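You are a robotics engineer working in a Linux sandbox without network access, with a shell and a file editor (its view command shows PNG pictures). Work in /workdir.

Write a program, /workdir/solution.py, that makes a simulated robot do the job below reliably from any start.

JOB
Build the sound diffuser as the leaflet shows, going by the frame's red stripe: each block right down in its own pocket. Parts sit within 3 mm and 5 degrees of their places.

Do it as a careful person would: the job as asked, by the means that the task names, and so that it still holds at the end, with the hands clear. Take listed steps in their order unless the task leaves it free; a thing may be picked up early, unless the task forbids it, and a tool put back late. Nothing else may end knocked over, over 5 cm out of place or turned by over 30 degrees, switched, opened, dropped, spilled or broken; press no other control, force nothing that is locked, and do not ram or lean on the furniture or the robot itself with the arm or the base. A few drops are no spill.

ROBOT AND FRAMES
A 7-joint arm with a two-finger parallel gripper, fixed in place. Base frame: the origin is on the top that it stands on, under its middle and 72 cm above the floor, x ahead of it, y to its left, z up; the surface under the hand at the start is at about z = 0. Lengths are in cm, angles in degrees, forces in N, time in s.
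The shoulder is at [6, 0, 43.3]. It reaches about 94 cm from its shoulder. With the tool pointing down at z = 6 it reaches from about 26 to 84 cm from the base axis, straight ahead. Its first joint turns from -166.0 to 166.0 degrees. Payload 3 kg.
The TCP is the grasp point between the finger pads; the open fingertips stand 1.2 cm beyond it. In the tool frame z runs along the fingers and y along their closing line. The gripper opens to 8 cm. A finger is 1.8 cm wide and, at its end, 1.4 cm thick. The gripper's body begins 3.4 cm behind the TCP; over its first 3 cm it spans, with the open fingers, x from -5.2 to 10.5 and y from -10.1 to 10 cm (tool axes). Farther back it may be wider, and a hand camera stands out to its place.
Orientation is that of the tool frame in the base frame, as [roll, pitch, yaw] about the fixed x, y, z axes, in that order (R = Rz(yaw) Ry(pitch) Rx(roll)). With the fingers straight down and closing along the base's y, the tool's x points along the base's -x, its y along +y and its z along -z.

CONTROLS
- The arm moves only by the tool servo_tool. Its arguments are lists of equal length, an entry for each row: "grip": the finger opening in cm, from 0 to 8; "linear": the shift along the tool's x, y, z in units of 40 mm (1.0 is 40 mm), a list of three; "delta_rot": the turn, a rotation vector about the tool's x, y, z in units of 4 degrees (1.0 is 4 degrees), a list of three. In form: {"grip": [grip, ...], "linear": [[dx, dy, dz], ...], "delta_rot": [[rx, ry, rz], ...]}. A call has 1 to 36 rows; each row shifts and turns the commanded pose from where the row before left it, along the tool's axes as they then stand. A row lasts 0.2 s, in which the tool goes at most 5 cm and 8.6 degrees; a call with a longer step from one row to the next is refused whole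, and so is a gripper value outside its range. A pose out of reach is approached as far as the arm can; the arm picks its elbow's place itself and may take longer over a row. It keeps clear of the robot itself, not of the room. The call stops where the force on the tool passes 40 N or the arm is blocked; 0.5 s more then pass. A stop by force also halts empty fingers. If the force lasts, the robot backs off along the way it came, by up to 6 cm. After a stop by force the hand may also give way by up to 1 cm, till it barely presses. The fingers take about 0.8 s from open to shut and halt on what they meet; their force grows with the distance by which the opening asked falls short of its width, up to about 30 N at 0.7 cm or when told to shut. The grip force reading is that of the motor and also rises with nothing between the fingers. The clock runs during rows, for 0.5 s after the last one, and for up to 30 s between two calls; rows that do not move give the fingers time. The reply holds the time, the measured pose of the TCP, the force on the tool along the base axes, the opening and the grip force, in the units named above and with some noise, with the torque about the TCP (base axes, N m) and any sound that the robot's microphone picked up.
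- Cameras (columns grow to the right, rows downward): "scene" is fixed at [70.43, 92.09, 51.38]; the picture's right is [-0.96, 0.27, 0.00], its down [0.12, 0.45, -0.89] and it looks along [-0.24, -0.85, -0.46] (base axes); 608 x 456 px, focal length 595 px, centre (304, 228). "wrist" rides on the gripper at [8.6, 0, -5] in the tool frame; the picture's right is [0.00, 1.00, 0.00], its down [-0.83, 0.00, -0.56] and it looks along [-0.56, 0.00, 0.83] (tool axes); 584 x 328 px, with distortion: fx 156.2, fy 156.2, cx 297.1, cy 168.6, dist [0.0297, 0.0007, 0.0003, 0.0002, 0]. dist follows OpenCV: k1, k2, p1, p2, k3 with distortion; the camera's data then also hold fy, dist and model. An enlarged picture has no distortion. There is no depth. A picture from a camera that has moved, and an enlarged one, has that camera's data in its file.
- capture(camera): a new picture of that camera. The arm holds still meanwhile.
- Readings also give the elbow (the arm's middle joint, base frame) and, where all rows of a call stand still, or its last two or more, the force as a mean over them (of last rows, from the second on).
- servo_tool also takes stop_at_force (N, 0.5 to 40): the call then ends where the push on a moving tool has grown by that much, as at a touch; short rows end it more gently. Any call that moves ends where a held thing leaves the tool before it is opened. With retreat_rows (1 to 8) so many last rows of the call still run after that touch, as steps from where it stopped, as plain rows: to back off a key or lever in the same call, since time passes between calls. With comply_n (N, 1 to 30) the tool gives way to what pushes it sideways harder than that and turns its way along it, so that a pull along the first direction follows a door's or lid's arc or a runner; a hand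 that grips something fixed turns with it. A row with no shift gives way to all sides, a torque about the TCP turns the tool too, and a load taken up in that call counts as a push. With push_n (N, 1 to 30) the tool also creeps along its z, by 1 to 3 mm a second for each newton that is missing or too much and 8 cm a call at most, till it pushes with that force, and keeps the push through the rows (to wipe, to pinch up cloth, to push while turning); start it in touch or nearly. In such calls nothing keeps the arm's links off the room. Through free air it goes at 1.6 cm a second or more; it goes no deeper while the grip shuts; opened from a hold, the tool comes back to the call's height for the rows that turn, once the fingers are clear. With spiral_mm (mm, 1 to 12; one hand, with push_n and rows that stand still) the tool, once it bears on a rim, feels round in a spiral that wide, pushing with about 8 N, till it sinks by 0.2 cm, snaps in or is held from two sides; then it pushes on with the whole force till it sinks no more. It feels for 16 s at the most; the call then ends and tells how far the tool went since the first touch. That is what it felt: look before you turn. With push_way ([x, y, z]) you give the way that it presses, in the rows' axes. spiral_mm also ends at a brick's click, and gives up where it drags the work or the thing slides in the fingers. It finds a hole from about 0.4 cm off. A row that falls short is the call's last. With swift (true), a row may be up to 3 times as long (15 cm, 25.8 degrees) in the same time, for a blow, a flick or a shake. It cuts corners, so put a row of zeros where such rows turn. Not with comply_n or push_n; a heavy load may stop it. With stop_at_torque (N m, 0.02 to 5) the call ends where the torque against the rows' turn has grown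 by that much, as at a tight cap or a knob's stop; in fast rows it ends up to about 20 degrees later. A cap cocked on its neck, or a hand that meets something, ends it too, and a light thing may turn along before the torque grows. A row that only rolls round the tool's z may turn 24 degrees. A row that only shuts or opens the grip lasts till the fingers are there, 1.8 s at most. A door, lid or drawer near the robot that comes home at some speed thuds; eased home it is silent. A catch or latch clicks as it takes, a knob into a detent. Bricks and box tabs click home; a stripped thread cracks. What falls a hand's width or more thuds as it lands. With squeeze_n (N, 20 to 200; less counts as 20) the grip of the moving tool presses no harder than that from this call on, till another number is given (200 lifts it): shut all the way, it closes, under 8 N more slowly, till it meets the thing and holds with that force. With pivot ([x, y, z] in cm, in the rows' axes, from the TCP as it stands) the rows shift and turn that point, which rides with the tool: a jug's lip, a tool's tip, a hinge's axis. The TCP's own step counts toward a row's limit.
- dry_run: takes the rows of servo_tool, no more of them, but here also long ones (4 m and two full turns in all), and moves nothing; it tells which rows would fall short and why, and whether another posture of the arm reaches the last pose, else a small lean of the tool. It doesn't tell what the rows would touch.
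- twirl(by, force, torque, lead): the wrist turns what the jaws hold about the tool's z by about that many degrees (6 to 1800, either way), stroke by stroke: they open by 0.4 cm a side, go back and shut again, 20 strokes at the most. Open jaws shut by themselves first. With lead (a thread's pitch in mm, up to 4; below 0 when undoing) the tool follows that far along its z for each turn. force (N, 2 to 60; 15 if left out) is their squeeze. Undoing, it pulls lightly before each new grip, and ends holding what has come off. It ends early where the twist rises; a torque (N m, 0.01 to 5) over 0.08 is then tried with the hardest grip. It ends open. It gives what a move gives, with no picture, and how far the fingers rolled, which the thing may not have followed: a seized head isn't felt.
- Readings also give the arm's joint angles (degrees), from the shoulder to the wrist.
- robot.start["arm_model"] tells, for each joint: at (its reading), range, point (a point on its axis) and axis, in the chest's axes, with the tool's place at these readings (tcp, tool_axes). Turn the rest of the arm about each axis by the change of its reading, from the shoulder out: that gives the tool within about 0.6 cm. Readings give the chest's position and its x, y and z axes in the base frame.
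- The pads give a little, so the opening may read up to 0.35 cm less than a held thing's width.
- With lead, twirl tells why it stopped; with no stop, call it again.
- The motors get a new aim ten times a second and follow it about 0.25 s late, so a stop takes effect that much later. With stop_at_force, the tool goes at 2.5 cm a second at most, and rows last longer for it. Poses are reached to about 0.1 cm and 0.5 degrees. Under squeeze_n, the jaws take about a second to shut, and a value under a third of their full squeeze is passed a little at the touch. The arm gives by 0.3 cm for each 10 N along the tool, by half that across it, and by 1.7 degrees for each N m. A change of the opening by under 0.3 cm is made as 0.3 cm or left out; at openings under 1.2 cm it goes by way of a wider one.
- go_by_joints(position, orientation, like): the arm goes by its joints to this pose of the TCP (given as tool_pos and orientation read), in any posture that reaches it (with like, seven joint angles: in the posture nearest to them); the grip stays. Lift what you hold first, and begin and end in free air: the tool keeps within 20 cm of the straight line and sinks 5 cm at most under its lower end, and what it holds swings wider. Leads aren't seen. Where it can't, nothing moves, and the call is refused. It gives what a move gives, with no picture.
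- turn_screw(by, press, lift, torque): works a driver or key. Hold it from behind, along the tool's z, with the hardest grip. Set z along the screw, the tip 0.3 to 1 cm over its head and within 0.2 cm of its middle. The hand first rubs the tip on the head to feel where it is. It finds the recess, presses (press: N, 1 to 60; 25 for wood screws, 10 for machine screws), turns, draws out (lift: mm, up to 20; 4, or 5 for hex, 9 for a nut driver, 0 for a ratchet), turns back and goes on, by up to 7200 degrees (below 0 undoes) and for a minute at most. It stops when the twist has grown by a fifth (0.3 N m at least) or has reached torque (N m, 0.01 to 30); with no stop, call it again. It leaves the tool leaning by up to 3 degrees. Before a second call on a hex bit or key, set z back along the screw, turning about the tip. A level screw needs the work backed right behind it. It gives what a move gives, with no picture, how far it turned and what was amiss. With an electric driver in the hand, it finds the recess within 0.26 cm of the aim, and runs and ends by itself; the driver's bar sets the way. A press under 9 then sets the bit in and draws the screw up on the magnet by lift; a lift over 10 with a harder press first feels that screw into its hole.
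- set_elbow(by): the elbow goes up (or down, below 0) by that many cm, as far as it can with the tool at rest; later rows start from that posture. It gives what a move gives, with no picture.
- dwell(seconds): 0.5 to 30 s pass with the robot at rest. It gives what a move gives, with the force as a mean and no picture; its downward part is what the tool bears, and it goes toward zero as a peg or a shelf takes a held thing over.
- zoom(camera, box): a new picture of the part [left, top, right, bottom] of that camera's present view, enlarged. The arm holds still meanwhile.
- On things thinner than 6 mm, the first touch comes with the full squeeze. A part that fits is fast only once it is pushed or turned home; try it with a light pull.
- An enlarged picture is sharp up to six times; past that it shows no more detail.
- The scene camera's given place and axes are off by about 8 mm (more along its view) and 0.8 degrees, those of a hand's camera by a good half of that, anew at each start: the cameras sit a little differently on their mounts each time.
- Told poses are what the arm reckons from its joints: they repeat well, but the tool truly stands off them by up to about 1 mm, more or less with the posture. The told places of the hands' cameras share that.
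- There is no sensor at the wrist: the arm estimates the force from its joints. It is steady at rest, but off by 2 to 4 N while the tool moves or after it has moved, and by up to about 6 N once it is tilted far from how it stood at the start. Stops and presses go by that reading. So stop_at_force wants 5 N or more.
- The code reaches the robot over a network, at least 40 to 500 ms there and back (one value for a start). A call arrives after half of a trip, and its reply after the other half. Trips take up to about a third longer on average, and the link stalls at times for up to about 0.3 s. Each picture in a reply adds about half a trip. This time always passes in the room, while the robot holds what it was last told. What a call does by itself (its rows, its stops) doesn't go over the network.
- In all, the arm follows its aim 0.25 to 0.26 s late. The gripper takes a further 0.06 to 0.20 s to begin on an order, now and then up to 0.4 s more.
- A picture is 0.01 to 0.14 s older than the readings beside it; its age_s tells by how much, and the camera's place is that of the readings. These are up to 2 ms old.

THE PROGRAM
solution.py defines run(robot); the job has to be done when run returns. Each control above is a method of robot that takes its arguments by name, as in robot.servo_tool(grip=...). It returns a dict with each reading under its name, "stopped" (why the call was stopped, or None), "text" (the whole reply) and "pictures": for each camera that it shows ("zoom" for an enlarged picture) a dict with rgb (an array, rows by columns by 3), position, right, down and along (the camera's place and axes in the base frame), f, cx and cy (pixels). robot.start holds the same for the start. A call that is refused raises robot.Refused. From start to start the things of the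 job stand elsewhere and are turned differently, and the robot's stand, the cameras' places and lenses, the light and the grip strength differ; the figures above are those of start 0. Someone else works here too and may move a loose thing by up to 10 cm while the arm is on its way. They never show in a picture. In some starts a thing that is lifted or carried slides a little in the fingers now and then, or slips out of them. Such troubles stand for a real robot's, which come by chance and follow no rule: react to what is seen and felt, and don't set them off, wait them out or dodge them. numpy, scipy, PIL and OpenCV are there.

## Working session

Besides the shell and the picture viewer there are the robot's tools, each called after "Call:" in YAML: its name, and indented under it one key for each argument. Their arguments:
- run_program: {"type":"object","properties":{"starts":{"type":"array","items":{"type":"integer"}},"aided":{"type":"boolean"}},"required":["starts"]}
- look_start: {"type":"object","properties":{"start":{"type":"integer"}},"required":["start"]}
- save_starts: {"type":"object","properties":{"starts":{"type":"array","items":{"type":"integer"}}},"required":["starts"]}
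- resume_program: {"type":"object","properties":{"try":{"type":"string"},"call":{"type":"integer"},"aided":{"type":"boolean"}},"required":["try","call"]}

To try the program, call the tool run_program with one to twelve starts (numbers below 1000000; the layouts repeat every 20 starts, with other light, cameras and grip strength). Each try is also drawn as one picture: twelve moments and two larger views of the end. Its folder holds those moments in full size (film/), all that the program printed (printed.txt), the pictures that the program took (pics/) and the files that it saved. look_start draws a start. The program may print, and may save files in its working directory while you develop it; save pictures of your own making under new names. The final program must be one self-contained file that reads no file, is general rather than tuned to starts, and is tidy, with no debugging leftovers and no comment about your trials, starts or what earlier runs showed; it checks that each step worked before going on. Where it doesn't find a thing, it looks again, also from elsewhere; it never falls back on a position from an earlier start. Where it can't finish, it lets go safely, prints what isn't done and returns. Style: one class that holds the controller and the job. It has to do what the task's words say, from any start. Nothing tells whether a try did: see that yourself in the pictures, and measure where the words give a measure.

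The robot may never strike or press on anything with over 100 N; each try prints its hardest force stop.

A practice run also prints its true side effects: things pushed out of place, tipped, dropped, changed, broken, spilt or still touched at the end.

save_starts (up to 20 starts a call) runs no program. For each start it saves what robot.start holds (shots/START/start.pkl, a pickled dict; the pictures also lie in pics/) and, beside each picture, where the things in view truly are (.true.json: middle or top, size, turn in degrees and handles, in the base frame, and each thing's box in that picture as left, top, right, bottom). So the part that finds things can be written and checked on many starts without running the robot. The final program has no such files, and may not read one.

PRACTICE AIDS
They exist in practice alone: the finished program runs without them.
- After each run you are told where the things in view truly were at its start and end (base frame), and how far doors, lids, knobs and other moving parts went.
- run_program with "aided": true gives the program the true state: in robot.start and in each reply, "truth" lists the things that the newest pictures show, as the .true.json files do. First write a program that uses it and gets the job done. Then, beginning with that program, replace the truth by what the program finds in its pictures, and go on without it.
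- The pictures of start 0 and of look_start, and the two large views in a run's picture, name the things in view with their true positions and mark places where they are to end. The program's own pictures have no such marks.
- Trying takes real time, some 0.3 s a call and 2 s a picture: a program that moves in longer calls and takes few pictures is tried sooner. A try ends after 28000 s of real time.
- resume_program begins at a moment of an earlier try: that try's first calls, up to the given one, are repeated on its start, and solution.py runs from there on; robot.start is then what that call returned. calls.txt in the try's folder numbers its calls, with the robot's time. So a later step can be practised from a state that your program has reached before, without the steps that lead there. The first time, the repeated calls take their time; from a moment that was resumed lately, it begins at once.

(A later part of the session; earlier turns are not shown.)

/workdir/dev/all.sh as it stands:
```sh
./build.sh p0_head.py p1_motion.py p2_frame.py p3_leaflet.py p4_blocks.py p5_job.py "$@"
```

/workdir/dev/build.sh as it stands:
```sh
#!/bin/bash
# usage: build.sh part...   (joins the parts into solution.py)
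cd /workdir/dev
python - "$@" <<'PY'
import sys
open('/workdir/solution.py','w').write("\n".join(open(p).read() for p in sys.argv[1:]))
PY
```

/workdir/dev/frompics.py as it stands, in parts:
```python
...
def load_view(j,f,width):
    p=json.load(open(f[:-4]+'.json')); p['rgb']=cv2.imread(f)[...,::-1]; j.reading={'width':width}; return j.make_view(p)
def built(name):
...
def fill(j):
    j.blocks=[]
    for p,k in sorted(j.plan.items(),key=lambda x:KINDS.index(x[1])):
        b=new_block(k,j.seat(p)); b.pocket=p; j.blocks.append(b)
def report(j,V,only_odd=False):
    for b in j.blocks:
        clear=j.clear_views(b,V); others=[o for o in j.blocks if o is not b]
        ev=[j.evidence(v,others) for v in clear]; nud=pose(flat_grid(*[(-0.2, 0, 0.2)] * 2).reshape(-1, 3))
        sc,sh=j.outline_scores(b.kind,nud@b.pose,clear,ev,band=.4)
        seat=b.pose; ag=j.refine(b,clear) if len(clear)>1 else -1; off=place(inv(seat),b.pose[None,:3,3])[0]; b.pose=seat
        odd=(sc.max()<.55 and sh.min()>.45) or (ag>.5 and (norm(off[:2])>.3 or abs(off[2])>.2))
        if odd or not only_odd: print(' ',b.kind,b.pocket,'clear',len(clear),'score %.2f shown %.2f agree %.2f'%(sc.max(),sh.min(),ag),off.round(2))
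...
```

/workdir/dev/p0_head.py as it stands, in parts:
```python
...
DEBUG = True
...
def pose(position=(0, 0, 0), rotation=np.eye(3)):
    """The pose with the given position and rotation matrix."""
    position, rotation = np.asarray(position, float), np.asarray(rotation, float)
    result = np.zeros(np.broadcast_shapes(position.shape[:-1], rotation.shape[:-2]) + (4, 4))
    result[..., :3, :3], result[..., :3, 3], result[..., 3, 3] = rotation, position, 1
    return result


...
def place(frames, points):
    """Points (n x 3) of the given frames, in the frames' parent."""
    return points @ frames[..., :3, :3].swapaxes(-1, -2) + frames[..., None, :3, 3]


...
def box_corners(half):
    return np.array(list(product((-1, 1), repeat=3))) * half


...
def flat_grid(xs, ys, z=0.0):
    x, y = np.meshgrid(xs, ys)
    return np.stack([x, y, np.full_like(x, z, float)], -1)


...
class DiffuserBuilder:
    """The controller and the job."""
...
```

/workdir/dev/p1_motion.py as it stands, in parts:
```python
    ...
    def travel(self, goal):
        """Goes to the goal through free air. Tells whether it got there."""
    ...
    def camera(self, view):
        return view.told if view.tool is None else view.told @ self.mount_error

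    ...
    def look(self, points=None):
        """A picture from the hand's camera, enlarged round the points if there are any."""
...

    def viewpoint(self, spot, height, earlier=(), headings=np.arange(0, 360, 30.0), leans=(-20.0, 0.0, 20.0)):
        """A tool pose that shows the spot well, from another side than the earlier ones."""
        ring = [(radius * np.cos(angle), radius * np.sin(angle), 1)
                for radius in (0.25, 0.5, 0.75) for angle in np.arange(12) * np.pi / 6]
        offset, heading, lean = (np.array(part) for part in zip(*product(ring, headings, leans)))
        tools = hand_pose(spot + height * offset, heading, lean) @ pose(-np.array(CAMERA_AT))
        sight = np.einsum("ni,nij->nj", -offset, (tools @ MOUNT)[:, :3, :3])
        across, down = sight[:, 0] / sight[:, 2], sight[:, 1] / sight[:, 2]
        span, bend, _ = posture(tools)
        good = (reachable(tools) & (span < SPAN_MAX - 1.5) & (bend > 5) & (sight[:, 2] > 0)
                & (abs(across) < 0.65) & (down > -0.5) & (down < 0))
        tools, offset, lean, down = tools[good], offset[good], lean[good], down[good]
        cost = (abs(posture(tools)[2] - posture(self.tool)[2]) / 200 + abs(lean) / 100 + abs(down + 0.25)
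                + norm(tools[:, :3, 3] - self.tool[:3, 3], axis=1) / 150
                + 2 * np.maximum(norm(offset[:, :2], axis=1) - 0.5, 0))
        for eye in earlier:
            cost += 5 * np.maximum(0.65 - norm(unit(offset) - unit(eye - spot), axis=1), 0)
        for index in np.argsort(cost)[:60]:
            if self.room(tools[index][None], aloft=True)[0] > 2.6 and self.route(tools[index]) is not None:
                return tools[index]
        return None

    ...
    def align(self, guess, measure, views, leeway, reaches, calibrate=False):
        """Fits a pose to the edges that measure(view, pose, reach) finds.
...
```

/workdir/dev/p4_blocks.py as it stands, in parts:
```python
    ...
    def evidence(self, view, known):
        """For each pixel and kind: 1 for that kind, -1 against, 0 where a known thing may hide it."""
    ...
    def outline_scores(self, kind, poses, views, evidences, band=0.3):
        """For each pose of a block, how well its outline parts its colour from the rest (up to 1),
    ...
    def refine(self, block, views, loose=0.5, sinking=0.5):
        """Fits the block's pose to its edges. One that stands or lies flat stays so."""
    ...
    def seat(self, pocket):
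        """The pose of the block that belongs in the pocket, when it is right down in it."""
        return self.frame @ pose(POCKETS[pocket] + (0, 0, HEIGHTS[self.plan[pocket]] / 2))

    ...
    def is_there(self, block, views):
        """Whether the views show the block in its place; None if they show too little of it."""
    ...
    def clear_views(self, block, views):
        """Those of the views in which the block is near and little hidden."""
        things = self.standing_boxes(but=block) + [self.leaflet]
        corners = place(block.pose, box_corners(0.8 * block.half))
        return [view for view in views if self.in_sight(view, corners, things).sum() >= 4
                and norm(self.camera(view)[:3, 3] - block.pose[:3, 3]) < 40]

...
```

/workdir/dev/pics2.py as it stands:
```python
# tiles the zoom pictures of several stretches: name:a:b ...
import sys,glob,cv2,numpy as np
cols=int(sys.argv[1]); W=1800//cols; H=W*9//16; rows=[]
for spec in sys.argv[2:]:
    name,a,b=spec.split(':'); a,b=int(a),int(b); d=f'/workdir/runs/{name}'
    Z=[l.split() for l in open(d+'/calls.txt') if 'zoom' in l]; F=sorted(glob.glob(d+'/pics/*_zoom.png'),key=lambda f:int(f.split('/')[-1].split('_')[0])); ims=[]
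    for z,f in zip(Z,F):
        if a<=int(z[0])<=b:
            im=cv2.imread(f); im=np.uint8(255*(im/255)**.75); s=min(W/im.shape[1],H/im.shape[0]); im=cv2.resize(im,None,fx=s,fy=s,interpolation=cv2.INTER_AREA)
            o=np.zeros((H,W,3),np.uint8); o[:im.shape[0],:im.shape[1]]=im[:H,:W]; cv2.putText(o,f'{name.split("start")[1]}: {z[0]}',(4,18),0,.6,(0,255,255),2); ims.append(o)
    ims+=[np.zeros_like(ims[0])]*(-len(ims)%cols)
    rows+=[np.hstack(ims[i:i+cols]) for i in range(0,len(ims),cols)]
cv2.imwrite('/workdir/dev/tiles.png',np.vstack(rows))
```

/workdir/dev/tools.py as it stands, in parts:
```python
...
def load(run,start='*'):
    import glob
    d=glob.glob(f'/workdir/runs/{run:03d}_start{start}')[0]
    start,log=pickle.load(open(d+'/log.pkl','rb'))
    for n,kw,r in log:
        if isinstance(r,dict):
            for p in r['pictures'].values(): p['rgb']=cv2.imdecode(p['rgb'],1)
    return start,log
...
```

```bash
cd /workdir/dev; cat t_resume.py; echo ------; cat t_state.py; echo ------; cat mkstate.py; echo -----; cat tools.py; echo ----; cat stat_rev.py | head -40; sed -n 215,275p p4_blocks.py; sed -n 368,425p p5_job.py
```

```text
def _prepare(self):
    import pickle
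    start, state = pickle.load(open(STATE, "rb"))
    now = self.robot.start
    self.robot.start = start
    self.__dict__.update(state)
    self.reading = now
    print("resumed", now["joint angles"])
    if self.held:
        block = self.held
        pocket = [p for p in self.empty_pockets() if self.plan[p] == block.kind][0]
        targets = self.seat(pocket) @ QUARTER_TURNS
        costs, in_way = self.rate_poses(targets @ inv(block.in_hand), block, SIDE + 0.6, 2.1)
        move = SimpleNamespace(block=block, pocket=pocket, target=targets[(costs + 100 * in_way.any(1)).argmin()])
        done = self.insert(move)
        print("insert", done)
        if not done: self.put_aside()
        print("let go at", self.reading["tool_pos"], self.reading["orientation"], self.reading["stopped"])
        self.let_go()
        self.look_for(block)


DiffuserBuilder.prepare = _prepare
------
STATE = "/workdir/dev/state_17_42_458.pkl"
MOST_MOVES = 1
------
# replays a logged run to a call and stores the builder's state, for resume tests
from common import *
run,s,stop=map(int,sys.argv[1:4])
m=old(run,s); m.DEBUG=False
r=Replay(run,s,stop); j=m.DiffuserBuilder(r)
try:
    with quiet(): getattr(j,"prepare",int)(); j.build()
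except r.Stop: pass
d={k:v for k,v in j.__dict__.items() if k!='robot'}
pickle.dump((r.start,d),open(f'/workdir/dev/state_{run}_{s}_{stop}.pkl','wb'))
print(r.i,j.reading['time_s'],j.reading['joint angles'],j.held and j.held.kind)
-----
import numpy as np, cv2, pickle, json
from PIL import Image
from scipy.spatial.transform import Rotation as Rot
def proj(p,P):
    d=np.asarray(P,float)-p['position']; z=d@p['along']; x=d@p['right']/z; y=d@p['down']/z
    if 'dist' in p:
        k1,k2,p1,p2,k3=p['dist']; r2=x*x+y*y; g=1+k1*r2+k2*r2*r2
        x,y=x*g+2*p1*x*y+p2*(r2+2*x*x), y*g+p1*(r2+2*y*y)+2*p2*x*y
    u=np.stack([p['cx']+p['f']*x-.5,p['cy']+p.get('fy',p['f'])*y-.5],-1); u[z<=0]=-1e4
    return u
def ortho(p,O,a,b,ra,rb,s):
    A,B=np.meshgrid(np.arange(*ra,1/s),np.arange(*rb,1/s))
    P=np.array(O)+A[...,None]*np.array(a)+B[...,None]*np.array(b)
    u=proj(p,P).astype(np.float32)
    return cv2.remap(p['rgb'],u[...,0],u[...,1],cv2.INTER_LINEAR)
def grid(im,ra,rb,s,step):
    im=im.copy()
    for a in range(int(np.ceil(ra[0]/step))*step,int(ra[1]),step):
        x=int(round((a-ra[0])*s)); im[::4,x]=(0,255,0); cv2.putText(im,str(a),(x+2,10),0,.35,(255,255,0))
    for b in range(int(np.ceil(rb[0]/step))*step,int(rb[1]),step):
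        y=int(round((b-rb[0])*s)); im[y,::4]=(0,255,0); cv2.putText(im,str(b),(2,y-2),0,.35,(255,255,0))
    return im
def pic(r): return list(r['pictures'].values())[0]
def save(im,n='z'): Image.fromarray(im).save(f'/workdir/dev/{n}.png')
def tile(ims,n):
    H=max(i.shape[0] for i in ims); W=max(i.shape[1] for i in ims)
    ims=[np.pad(i,((0,H-i.shape[0]),(0,W-i.shape[1]),(0,0))) for i in ims]
    while len(ims)%n: ims.append(np.zeros_like(ims[0]))
    return np.vstack([np.hstack(ims[i:i+n]) for i in range(0,len(ims),n)])
def load(run,start='*'):
    import glob
    d=glob.glob(f'/workdir/runs/{run:03d}_start{start}')[0]
    start,log=pickle.load(open(d+'/log.pkl','rb'))
    for n,kw,r in log:
        if isinstance(r,dict):
            for p in r['pictures'].values(): p['rgb']=cv2.imdecode(p['rgb'],1)
    return start,log
def shots(log):
    "list of (index, picture, last reading)"
    out=[];last=None
    for i,(n,kw,r) in enumerate(log):
        if not isinstance(r,dict): continue
        if 'tool_pos' in r: last=r
        for p in r['pictures'].values(): out.append((i,p,last))
    return out
----
from frompics import *
res=[]
for a in sys.argv[1:]:
    run,s=map(int,a.split(':'))
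    m=old(run,s); m.DEBUG=False; r=Replay(run,s); j=m.DiffuserBuilder(r); refine=j.refine
    def hook(b,views,*a,**k):
        seated=b.pocket; ag=refine(b,views,*a,**k)
        if seated and sys._getframe(1).f_code.co_name=='review': res.append((KINDS.index(b.kind),ag,len(views),r.i,*seated))
        return ag
    j.refine=hook; n=len(res)
    try:
        with quiet(): getattr(j,'prepare',int)(); j.build()
    except r.Stop: pass
    A=np.array(res[n:]); print(a,r.i,len(A),np.percentile(A[:,1],[0,2,10,50]).round(2),A[A[:,1]<.56].round(2).tolist(),flush=True)
                block.pocket, block.pose = pocket, seat

    def forget(self, block):
        self.blocks = [other for other in self.blocks if other is not block]

    def is_there(self, block, views):
        """Whether the views show the block in its place; None if they show too little of it."""
        others = [other for other in self.blocks if other is not block]
        evidences = [self.evidence(view, others) for view in views]
        nudges = pose(flat_grid(*[(-0.2, 0, 0.2)] * 2).reshape(-1, 3))
        scores, shown = self.outline_scores(block.kind, nudges @ block.pose, views, evidences, band=0.4)
        if DEBUG and scores.max() < 0.5 and shown.min() > 0.45: print("  there?", block.kind, block.pose[:3, 3].round(1), scores.max().round(2), shown.max().round(2))
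        return bool(scores.max() > 0.42) if shown.min() > 0.45 else None

    def clear_views(self, block, views):
        """Those of the views in which the block is near and little hidden."""
        things = self.standing_boxes(but=block) + [self.leaflet]
        corners = place(block.pose, box_corners(0.8 * block.half))
        return [view for view in views if self.in_sight(view, corners, things).sum() >= 4
                and norm(self.camera(view)[:3, 3] - block.pose[:3, 3]) < 40]

    def review(self, views):
        """Forgets and gives the blocks that the views show to be gone, and fits the others anew."""
        gone = []
        for block in self.blocks:
            clear = self.clear_views(block, views)
            if self.is_there(block, clear) is False:
                if DEBUG: print("  gone", block.kind, block.pose[:3, 3].round(1))
                self.forget(block)
                gone.append(block)
            elif len(clear) > 1:
                before = block.pose
                if self.refine(block, clear) < 0.6:
                    block.pose = before
                if DEBUG and norm(block.pose - before) > 0.4: print("  refit", block.kind, block.pose[:3, 3].round(1), (block.pose - before)[:3, 3].round(2))
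                self.check_seat(block)
        return gone

    def views_of(self, spot, count=3):
        """Pictures of the spot's surroundings from several sides."""
        views = []
        for _ in range(count):
            tool = self.viewpoint(spot, 26, [self.camera(view)[:3, 3] for view in views])
            if tool is not None and self.travel(tool):
                views.append(self.look(spot + box_corners((15, 15, 3))))
        return views

    def survey(self, first=None):
        """Looks at the given spot, then ever farther round it or the frame, until all blocks are known."""
        spots = list(place(self.frame, np.array([(x, y, 0.0) for x, y in SWEEP])))
        if first is not None:
            spots = [first, *sorted(spots, key=lambda spot: norm(spot - first))]
        views = []
        for _ in range(len(SWEEP) + 5):
            new = self.views_of(np.append(spots.pop(0)[:2], self.frame[2, 3] + 1))
            gone = self.review(new)
            views = views[-6:] + new
            if len(views) > 1:
                self.discover(views)
            spots[:0] = [block.pose[:3, 3] for block in gone if self.lacking(block.kind)][:1]
            if not spots or not any(self.lacking(kind) for kind in KINDS):
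        self.look_for(move.block)

    def make_move(self, move):
        """Takes a block to its pocket or to a parking place, and checks where it ended."""
        block = move.block
        if move.hold is None:
            if DEBUG: print(self.reading["time_s"], "move by drag", block.kind, block.pose[:3, 3].round(1), move.target[:3, 3].round(1), move.cost.round(1))
            self.drag(move)
            return
        if DEBUG: print(self.reading["time_s"], "move", block.kind, block.pose[:3, 3].round(1), "to", move.pocket or move.target[:3, 3].round(1), "lean", np.degrees(np.arcsin([(move.start @ move.hold)[2, 0], (move.target @ move.hold)[2, 0]])).round(), "cost", move.cost.round(1))
        if not self.take(move):
            return
        done = self.insert(move) if move.pocket else self.park(move)
        if not done:
            self.put_aside()
        elif move.pocket:
            self.filled_by_hand.add(move.pocket)
        self.let_go()
        if done and abs(block.pose[2, 3] - move.target[2, 3]) < 0.45 and not 5 < lean_of(move.target) < 85:
            block.pose, block.parkings = move.target, 0 if move.pocket else block.parkings + 1
            view = self.look(place(block.pose, box_corners(block.half + 3)))
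            agreement = self.refine(block, [view], *((0.06, 0.6) if move.pocket else (0.4, 0.15)))
            if DEBUG: print("  left", (block.pose[:3, 3] - move.target[:3, 3]).round(2), round(agreement, 2))
            self.check_seat(block)
            fits = agreement > (0.6 if move.pocket else 0.35) and block.pocket == move.pocket
            if fits and self.is_there(block, [view]) is not False:
                return
        self.look_for(block)

    # ------------------------------------------------------------------ the job

    def empty_pockets(self):
        filled = [block.pocket for block in self.blocks]
        return [pocket for pocket in self.plan if pocket not in filled]

    def prepare(self):
        """Finds the frame, the plan, the blocks and places to set blocks aside."""
        first_view = self.find_frame()
        self.read_leaflet()
        self.calibrate([first_view])
        self.survey()
        self.find_parking()

    def build(self):
        """Follows the leaflet's steps, lowest blocks first, and checks the whole at the end."""
        searches = dict.fromkeys(KINDS, 0)
        for _ in range(MOST_MOVES):
            if not self.empty_pockets():
                self.survey(self.frame[:3, 3])
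                if not self.empty_pockets():
                    return
            for kind in sorted({self.plan[pocket] for pocket in self.empty_pockets()}, key=KINDS.index):
                move = self.next_move(kind)
                if move:
                    self.make_move(move)
                    break
                if searches[kind] < 2:
                    searches[kind] += 1
```

```bash
cd /workdir/dev; mkdir -p bak28 && cp p*_*.py bak28/; python - <<'E'
import re
s=open('p2_frame.py').read(); t=open('p1_motion.py').read()
f='p1_motion.py' if 'def viewpoint' in t else 'p2_frame.py'
s=open(f).read()
old='''    def viewpoint(self, spot, height, earlier=(), headings=np.arange(0, 360, 30.0), leans=(-20.0, 0.0, 20.0)):
        """A tool pose that shows the spot well, from another side than the earlier ones."""
        ring = [(radius * np.cos(angle), radius * np.sin(angle), 1)
                for radius in (0.25, 0.5, 0.75) for angle in np.arange(12) * np.pi / 6]
'''
new='''    def viewpoint(self, spot, height, earlier=(), headings=np.arange(0, 360, 30.0), leans=(-20.0, 0.0, 20.0),
                  slants=(0.25, 0.5, 0.75)):
        """A tool pose that shows the spot well, from another side than the earlier ones."""
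        ring = [(slant * np.cos(angle), slant * np.sin(angle), 1)
                for slant in slants for angle in np.arange(12) * np.pi / 6]
'''
assert old in s; open(f,'w').write(s.replace(old,new)); print(f)
E
cat > mkend.py <<'E'
# the builder's state at the end of a finished run, from its pictures
from frompics import *
name=sys.argv[1]; j,P,ag=built(name); fill(j); j.filled_by_hand=set(j.plan)
V=[load_view(j,f,4.1) for c,f in P[-3:]]
j.frame,ag=j.align(j.frame,j.measure_frame,V,(0.2,0.2,1e-3,1e-3,1e-3,0.6),(0.5,0.4,0.25,0.15,0.12)); fill(j)
d={k:v for k,v in j.__dict__.items() if k not in('robot','reading')}
pickle.dump(d,open(f'/workdir/dev/end_{name}.pkl','wb')); print(name,j.frame[:3,3].round(2),np.degrees(np.arctan2(j.frame[1,0],j.frame[0,0])).round(2),round(ag,2)); report(j,V,True)
E
for s in 120 121 122 124 125 127 128 129 131 132; do python mkend.py 028_start$s; done
```

```text
p1_motion.py
028_start120 [53.46 16.02  2.1 ] -134.31 0.91
  cream (2, 3) clear 1 score 0.53 shown 0.50 agree -1.00 [-0.  0.  0.]
028_start121 [53.26 15.71  2.07] -134.78 0.94
  cream (0, 1) clear 1 score 0.50 shown 0.50 agree -1.00 [ 0.  0. -0.]
028_start122 [56.84 19.55  2.15] -134.51 0.97
028_start124 [56.82 19.35  2.08] -135.07 0.95
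028_start125 [57.01 19.46  2.08] -135.32 0.98
028_start127 [56.99 19.5   2.12] -134.94 0.94
028_start128 [56.89 19.61  2.09] -134.54 0.96
  cream (2, 3) clear 1 score 0.53 shown 0.56 agree -1.00 [ 0. -0. -0.]
028_start129 [53.36 15.89  2.14] -134.75 0.96
  cream (0, 1) clear 1 score 0.49 shown 0.50 agree -1.00 [0. 0. 0.]
028_start131 [56.85 19.42  2.12] -134.82 0.98
028_start132 [56.83 19.37  2.15] -135.33 0.99
```

```bash
cd /workdir/dev; cat > t_top.py <<'E'


def _run_top(robot):
    import pickle
    j = DiffuserBuilder(robot)
    now = robot.servo_tool(grip=[4.1], linear=[[0, 0, 0]], delta_rot=[[0, 0, 0]])
    lens = robot.capture(camera="wrist")["pictures"]["wrist"]
    robot.start = dict(now, pictures={"wrist": lens})
    import glob
    best = None
    for f in glob.glob("/workdir/dev/end_028_*.pkl"):
        name = f.split("end_")[1][:-4]
        t = float(open(f"/workdir/runs/{name}/calls.txt").read().splitlines()[-1].split()[1])
        if best is None or abs(t - now["time_s"]) < best[0]: best = (abs(t - now["time_s"]), f)
    print(best)
    j.__dict__.update(pickle.load(open(best[1], "rb")))
    j.reading, j.opening = now, 4.1
    out = []
    for block in j.blocks:
        if block.kind == "brown" and block.pocket != (1, 1): continue
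        eyes = []
        for k in range(2 if block.kind == "cream" else 1):
            tool = j.viewpoint(block.pose[:3, 3] - (0, 0, block.half[2]), 23, eyes, slants=(0.1,))
            ok = tool is not None and j.travel(tool)
            if ok:
                view = j.look(place(block.pose, box_corners(block.half + 3)))
                eyes.append(j.camera(view)[:3, 3]); out.append((block.pocket, view))
            else: print("no view", block.pocket, tool is None)
    pickle.dump((best[1], out), open("top.pkl", "wb"))


run = _run_top
E
./all.sh t_top.py; for s in 120 125 128 129; do tail -1 ../runs/028_start$s/calls.txt; done
```

```text
386 909.8 s zoom
457 1057.6 s zoom
543 1281.7 s zoom
419 1022.4 s zoom
```

Call:
resume_program:
  try: "028_start128"
  call: 542

```text
start 128: the program ran to its end; ended at 1348 s after 45 calls; force stops 0; side effects: none; picture: runs/029_start128/film.png
truly, at the start (base frame, cm): teal diffuser block middle [79.3, 22.5, 4.5], turned -140.0 degrees; cream diffuser block middle [44.3, -3.0, 2.5], turned -133.0 degrees; brown diffuser block middle [69.7, 32.1, 5.5], turned -137.0 degrees; orange diffuser block middle [79.3, 32.1, 3.5], turned -130.0 degrees; teal diffuser block middle [69.7, 41.7, 4.5], turned -134.0 degrees; orange diffuser block middle [34.6, -3.0, 3.5], turned -138.0 degrees; brown diffuser block middle [37.6, -12.0, 5.5], turned 122.0 degrees; teal diffuser block middle [44.3, 6.6, 4.5], turned -135.0 degrees; cream diffuser block middle [34.6, 6.6, 2.5], turned -139.0 degrees; brown diffuser block middle [74.5, 46.5, 5.5], turned -132.0 degrees; cream diffuser block middle [74.5, 36.9, 2.5], turned -136.0 degrees; teal diffuser block middle [49.1, 1.8, 4.5], turned -140.0 degrees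; cream diffuser block middle [39.5, 11.5, 2.5], turned -133.0 degrees; orange diffuser block middle [29.8, 1.8, 3.5], turned -137.0 degrees; cream diffuser block middle [74.5, 27.3, 2.5], turned -130.0 degrees; orange diffuser block middle [64.9, 36.9, 3.5], turned -134.0 degrees
truly, at the end (base frame, cm): teal diffuser block middle [55.6, 9.6, 5.4], turned -44.0 degrees; cream diffuser block middle [64.0, 18.2, 3.4], turned -135.0 degrees; brown diffuser block middle [52.7, 23.8, 6.4], turned -135.0 degrees; orange diffuser block middle [55.5, 26.6, 4.4], turned -134.0 degrees; teal diffuser block middle [55.5, 21.0, 5.4], turned -135.0 degrees; orange diffuser block middle [64.0, 23.9, 4.4], turned -135.0 degrees; brown diffuser block middle [61.2, 15.3, 6.4], turned 135.0 degrees; teal diffuser block middle [66.8, 21.0, 5.4], turned -134.0 degrees; cream diffuser block middle [52.7, 18.1, 3.4], turned -135.0 degrees; brown diffuser block middle [61.2, 21.0, 6.4], turned -135.0 degrees; cream diffuser block middle [52.8, 12.5, 3.4], turned 135.0 degrees; teal diffuser block middle [55.5, 15.3, 5.4], turned -135.0 degrees; cream diffuser block middle [58.3, 23.8, 3.4], turned -135.0 degrees; orange diffuser block middle [49.9, 15.2, 4.4], turned -135.0 degrees; cream diffuser block middle [58.3, 29.5, 3.4], turned -45.0 degrees; orange diffuser block middle [49.8, 20.9, 4.4], turned -134.0 degrees
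(0.7000000000000455, '/workdir/dev/end_028_start128.pkl')
    elbow [29.2, 33.4, -14.3, 110.6, 3.4, 56.2, -16.5] 1293.9
```

```bash
cd /workdir; md5sum solution.py dev/final_v2.py; tail -5 solution.py; ls runs | tail -4; ls runs/029_start128; cat runs/029_start128/printed.txt
```

```text
1b9e9486f1fb8def82b942e24aa1e56b  solution.py
5c2d7489d06c8c0ab819f68324e9e786  dev/final_v2.py
            else: print("no view", block.pocket, tool is None)
    pickle.dump((best[1], out), open("top.pkl", "wb"))


run = _run_top
028_start129
028_start131
028_start132
029_start128
calls.txt
film
film.png
pics
printed.txt
solution.py
top.pkl
(0.7000000000000455, '/workdir/dev/end_028_start128.pkl')
    elbow [29.2, 33.4, -14.3, 110.6, 3.4, 56.2, -16.5] 1293.9
```

```bash
cd /workdir/dev; cat > stat_top2.py <<'E'
from frompics import *
for name in sys.argv[1:]:
    f,out=pickle.load(open(f'/workdir/runs/{name}/top.pkl','rb'))
    j=DiffuserBuilder(SimpleNamespace(start={})); j.__dict__.update(pickle.load(open(f,'rb'))); print(name)
    for p,v in out:
        b=[b for b in j.blocks if b.pocket==p][0]; seat=j.seat(p); others=[o for o in j.blocks if o is not b]
        def test(start):
            b.pose=start; ag=j.refine(b,[v],0.06,0.6); off=place(inv(start),b.pose[None,:3,3])[0]
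            nud=pose(flat_grid(*[(-0.2, 0, 0.2)] * 2).reshape(-1, 3))
            sc,sh=j.outline_scores(b.kind,nud@start,[v],[j.evidence(v,others)],band=.4); b.pose=seat
            return ag,off,sc.max(),sh.min()
        ag,off,sc,sh=test(seat)
        wrong=[test(seat@pose((dx,dy,0))) for dx,dy in((.65,0),(-.65,0),(0,.65),(0,-.65))]
        print(' ',b.kind,p,'agree %.2f'%ag,off.round(2),'score %.2f shown %.2f'%(sc,sh),'| shifted:',[(round(w[0],2),round(float(norm(w[1][:2])),2)) for w in wrong])
E
python stat_top2.py 029_start128 | sed 's/np.float64//g'; python pics2.py 6 029_start128:0:9999
```

```text
029_start128
  cream (0, 1) agree 0.94 [ 0.01  0.05 -0.12] score 0.71 shown 0.69 | shifted: [((0.38), 0.01), ((0.55), 0.03), ((0.5), 0.02), ((0.64), 0.02)]
  cream (0, 1) agree 1.00 [-0.02 -0.03 -0.53] score 0.71 shown 0.69 | shifted: [((0.53), 0.01), ((0.58), 0.01), ((0.44), 0.02), ((0.77), 0.02)]
  cream (1, 4) agree 1.00 [-0.03 -0.03 -0.42] score 0.66 shown 0.69 | shifted: [((0.34), 0.01), ((0.35), 0.01), ((0.58), 0.03), ((0.77), 0.03)]
  cream (1, 4) agree 0.97 [-0.03  0.01 -0.45] score 0.76 shown 0.69 | shifted: [((0.22), 0.02), ((0.35), 0.01), ((0.62), 0.0), ((0.54), 0.01)]
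  cream (2, 1) agree 1.00 [-0.02 -0.05 -0.27] score 0.67 shown 0.69 | shifted: [((0.55), 0.0), ((0.54), 0.0), ((0.58), 0.02), ((0.77), 0.03)]
  cream (2, 1) agree 0.93 [-0.01  0.03 -0.42] score 0.59 shown 0.69 | shifted: [((0.45), 0.01), ((0.5), 0.01), ((0.64), 0.02), ((0.54), 0.02)]
  cream (2, 3) agree 1.00 [-0.03  0.03 -0.56] score 0.66 shown 0.69 | shifted: [((0.35), 0.01), ((0.53), 0.01), ((0.64), 0.03), ((0.58), 0.03)]
  cream (2, 3) agree 1.00 [-0.02 -0.06 -0.22] score 0.66 shown 0.69 | shifted: [((0.55), 0.01), ((0.54), 0.01), ((0.58), 0.02), ((0.77), 0.03)]
  cream (3, 0) agree 1.00 [-0.05 -0.02 -0.48] score 0.73 shown 0.69 | shifted: [((0.53), 0.0), ((0.29), 0.02), ((0.58), 0.03), ((0.57), 0.03)]
  cream (3, 0) agree 1.00 [-0.05  0.04 -0.51] score 0.69 shown 0.69 | shifted: [((0.55), 0.02), ((0.33), 0.01), ((0.64), 0.04), ((0.41), 0.04)]
  orange (0, 3) agree 0.86 [-0.03  0.01 -0.03] score 0.76 shown 0.81 | shifted: [((0.27), 0.0), ((0.55), 0.02), ((0.39), 0.04), ((0.58), 0.01)]
  orange (1, 0) agree 1.00 [-0.04 -0.02  0.03] score 0.78 shown 0.75 | shifted: [((0.36), 0.0), ((0.25), 0.01), ((0.5), 0.03), ((0.64), 0.02)]
  orange (2, 4) agree 1.00 [ 0.02  0.02 -0.16] score 0.77 shown 0.81 | shifted: [((0.36), 0.01), ((0.24), 0.01), ((0.44), 0.02), ((0.71), 0.03)]
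  orange (3, 1) agree 0.97 [ 0.01 -0.01  0.  ] score 0.82 shown 0.81 | shifted: [((0.59), 0.01), ((0.24), 0.01), ((0.44), 0.0), ((0.53), 0.01)]
  orange (3, 3) agree 0.66 [-0.03  0.02  0.17] score 0.75 shown 0.81 | shifted: [((0.14), 0.01), ((0.57), 0.03), ((0.39), 0.03), ((0.44), 0.02)]
  teal (0, 0) agree 0.53 [0.03 0.   0.07] score 0.83 shown 0.81 | shifted: [((0.22), 0.01), ((0.21), 0.01), ((0.32), 0.02), ((0.47), 0.06)]
  teal (0, 4) agree 0.76 [-0.    0.03 -0.05] score 0.82 shown 0.81 | shifted: [((0.24), 0.01), ((0.24), 0.01), ((0.37), 0.0), ((0.41), 0.01)]
  teal (1, 3) agree 0.79 [ 0.   -0.07 -0.09] score 0.81 shown 0.69 | shifted: [((0.33), 0.01), ((0.18), 0.01), ((0.44), 0.0), ((0.45), 0.01)]
  teal (2, 2) agree 0.71 [ 0.01 -0.03 -0.13] score 0.77 shown 0.81 | shifted: [((0.22), 0.0), ((0.19), 0.0), ((0.44), 0.01), ((0.5), 0.01)]
  teal (3, 4) agree 0.92 [-0.02 -0.03 -0.08] score 0.83 shown 0.81 | shifted: [((0.34), 0.02), ((0.21), 0.0), ((0.44), 0.01), ((0.47), 0.02)]
  brown (1, 1) agree 0.92 [-0.01  0.02 -0.07] score 0.75 shown 0.69 | shifted: [((0.21), 0.0), ((0.29), 0.01), ((0.37), 0.0), ((0.38), 0.01)]
```

View /workdir/runs/029_start128/film.png

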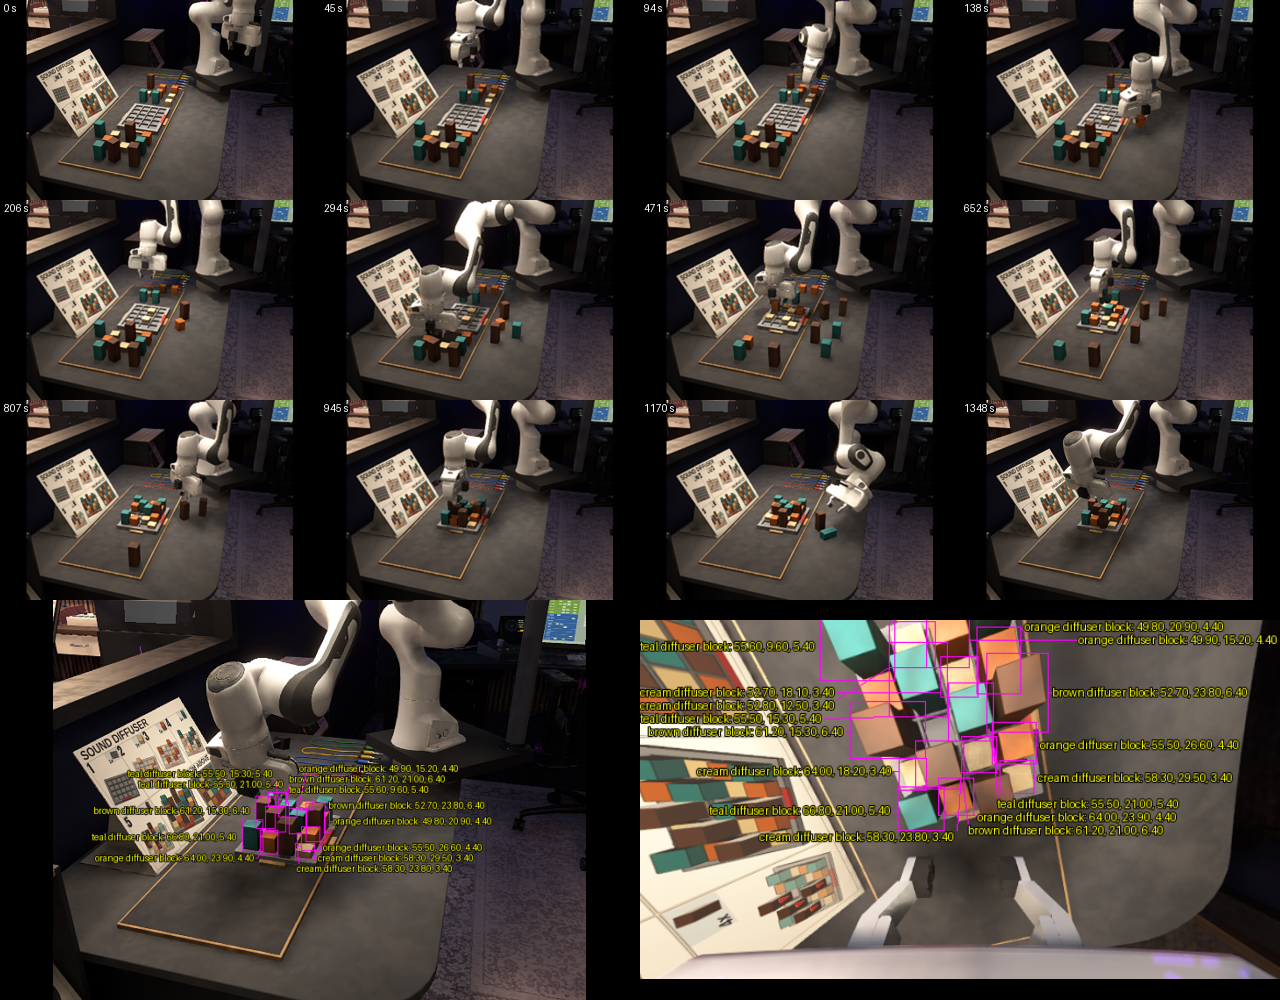

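```bash
cd /workdir/dev; python - <<'E'
s=open('p4_blocks.py').read()
old='''    def review(self, views):
        """Forgets and gives the blocks that the views show to be gone, and fits the others anew."""
        gone = []
        for block in self.blocks:
            clear = self.clear_views(block, views)
            if self.is_there(block, clear) is False:
'''
new='''    def seen_from_above(self, block):
        """Whether a seated block is seen in its place from straight above, where no neighbour hides it."""
        seat = block.pose
        tool = self.viewpoint(seat[:3, 3] - (0, 0, block.half[2]), 25, slants=(0.1,))
        if tool is None or not self.travel(tool):
            return False
        view = self.look(place(seat, box_corners(block.half + 3)))
        agreement = self.refine(block, [view], loose=0.06)
        if DEBUG: print("  from above", block.kind, block.pocket, round(agreement, 2), (block.pose - seat)[:3, 3].round(2))
        block.pose = seat
        return agreement > 0.8 and self.is_there(block, [view]) is not False

    def review(self, views):
        """Forgets and gives the blocks that the views show to be gone, and fits the others anew."""
        gone = []
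        for block in self.blocks:
            clear = self.clear_views(block, views)
            if self.is_there(block, clear) is False and not (block.pocket and self.seen_from_above(block)):
'''
assert old in s; open('p4_blocks.py','w').write(s.replace(old,new))
E
cat > t_above.py <<'E'


_build = DiffuserBuilder.build


def _build_and_look(self):
    _build(self)
    seen = [self.seen_from_above(block) for block in self.blocks if block.kind == "cream"]
    print("creams from above", seen)


DiffuserBuilder.build = _build_and_look
E
./all.sh t_above.py rec.py; python -c "import ast;ast.parse(open('/workdir/solution.py').read())"
```

```text
(no output)
```

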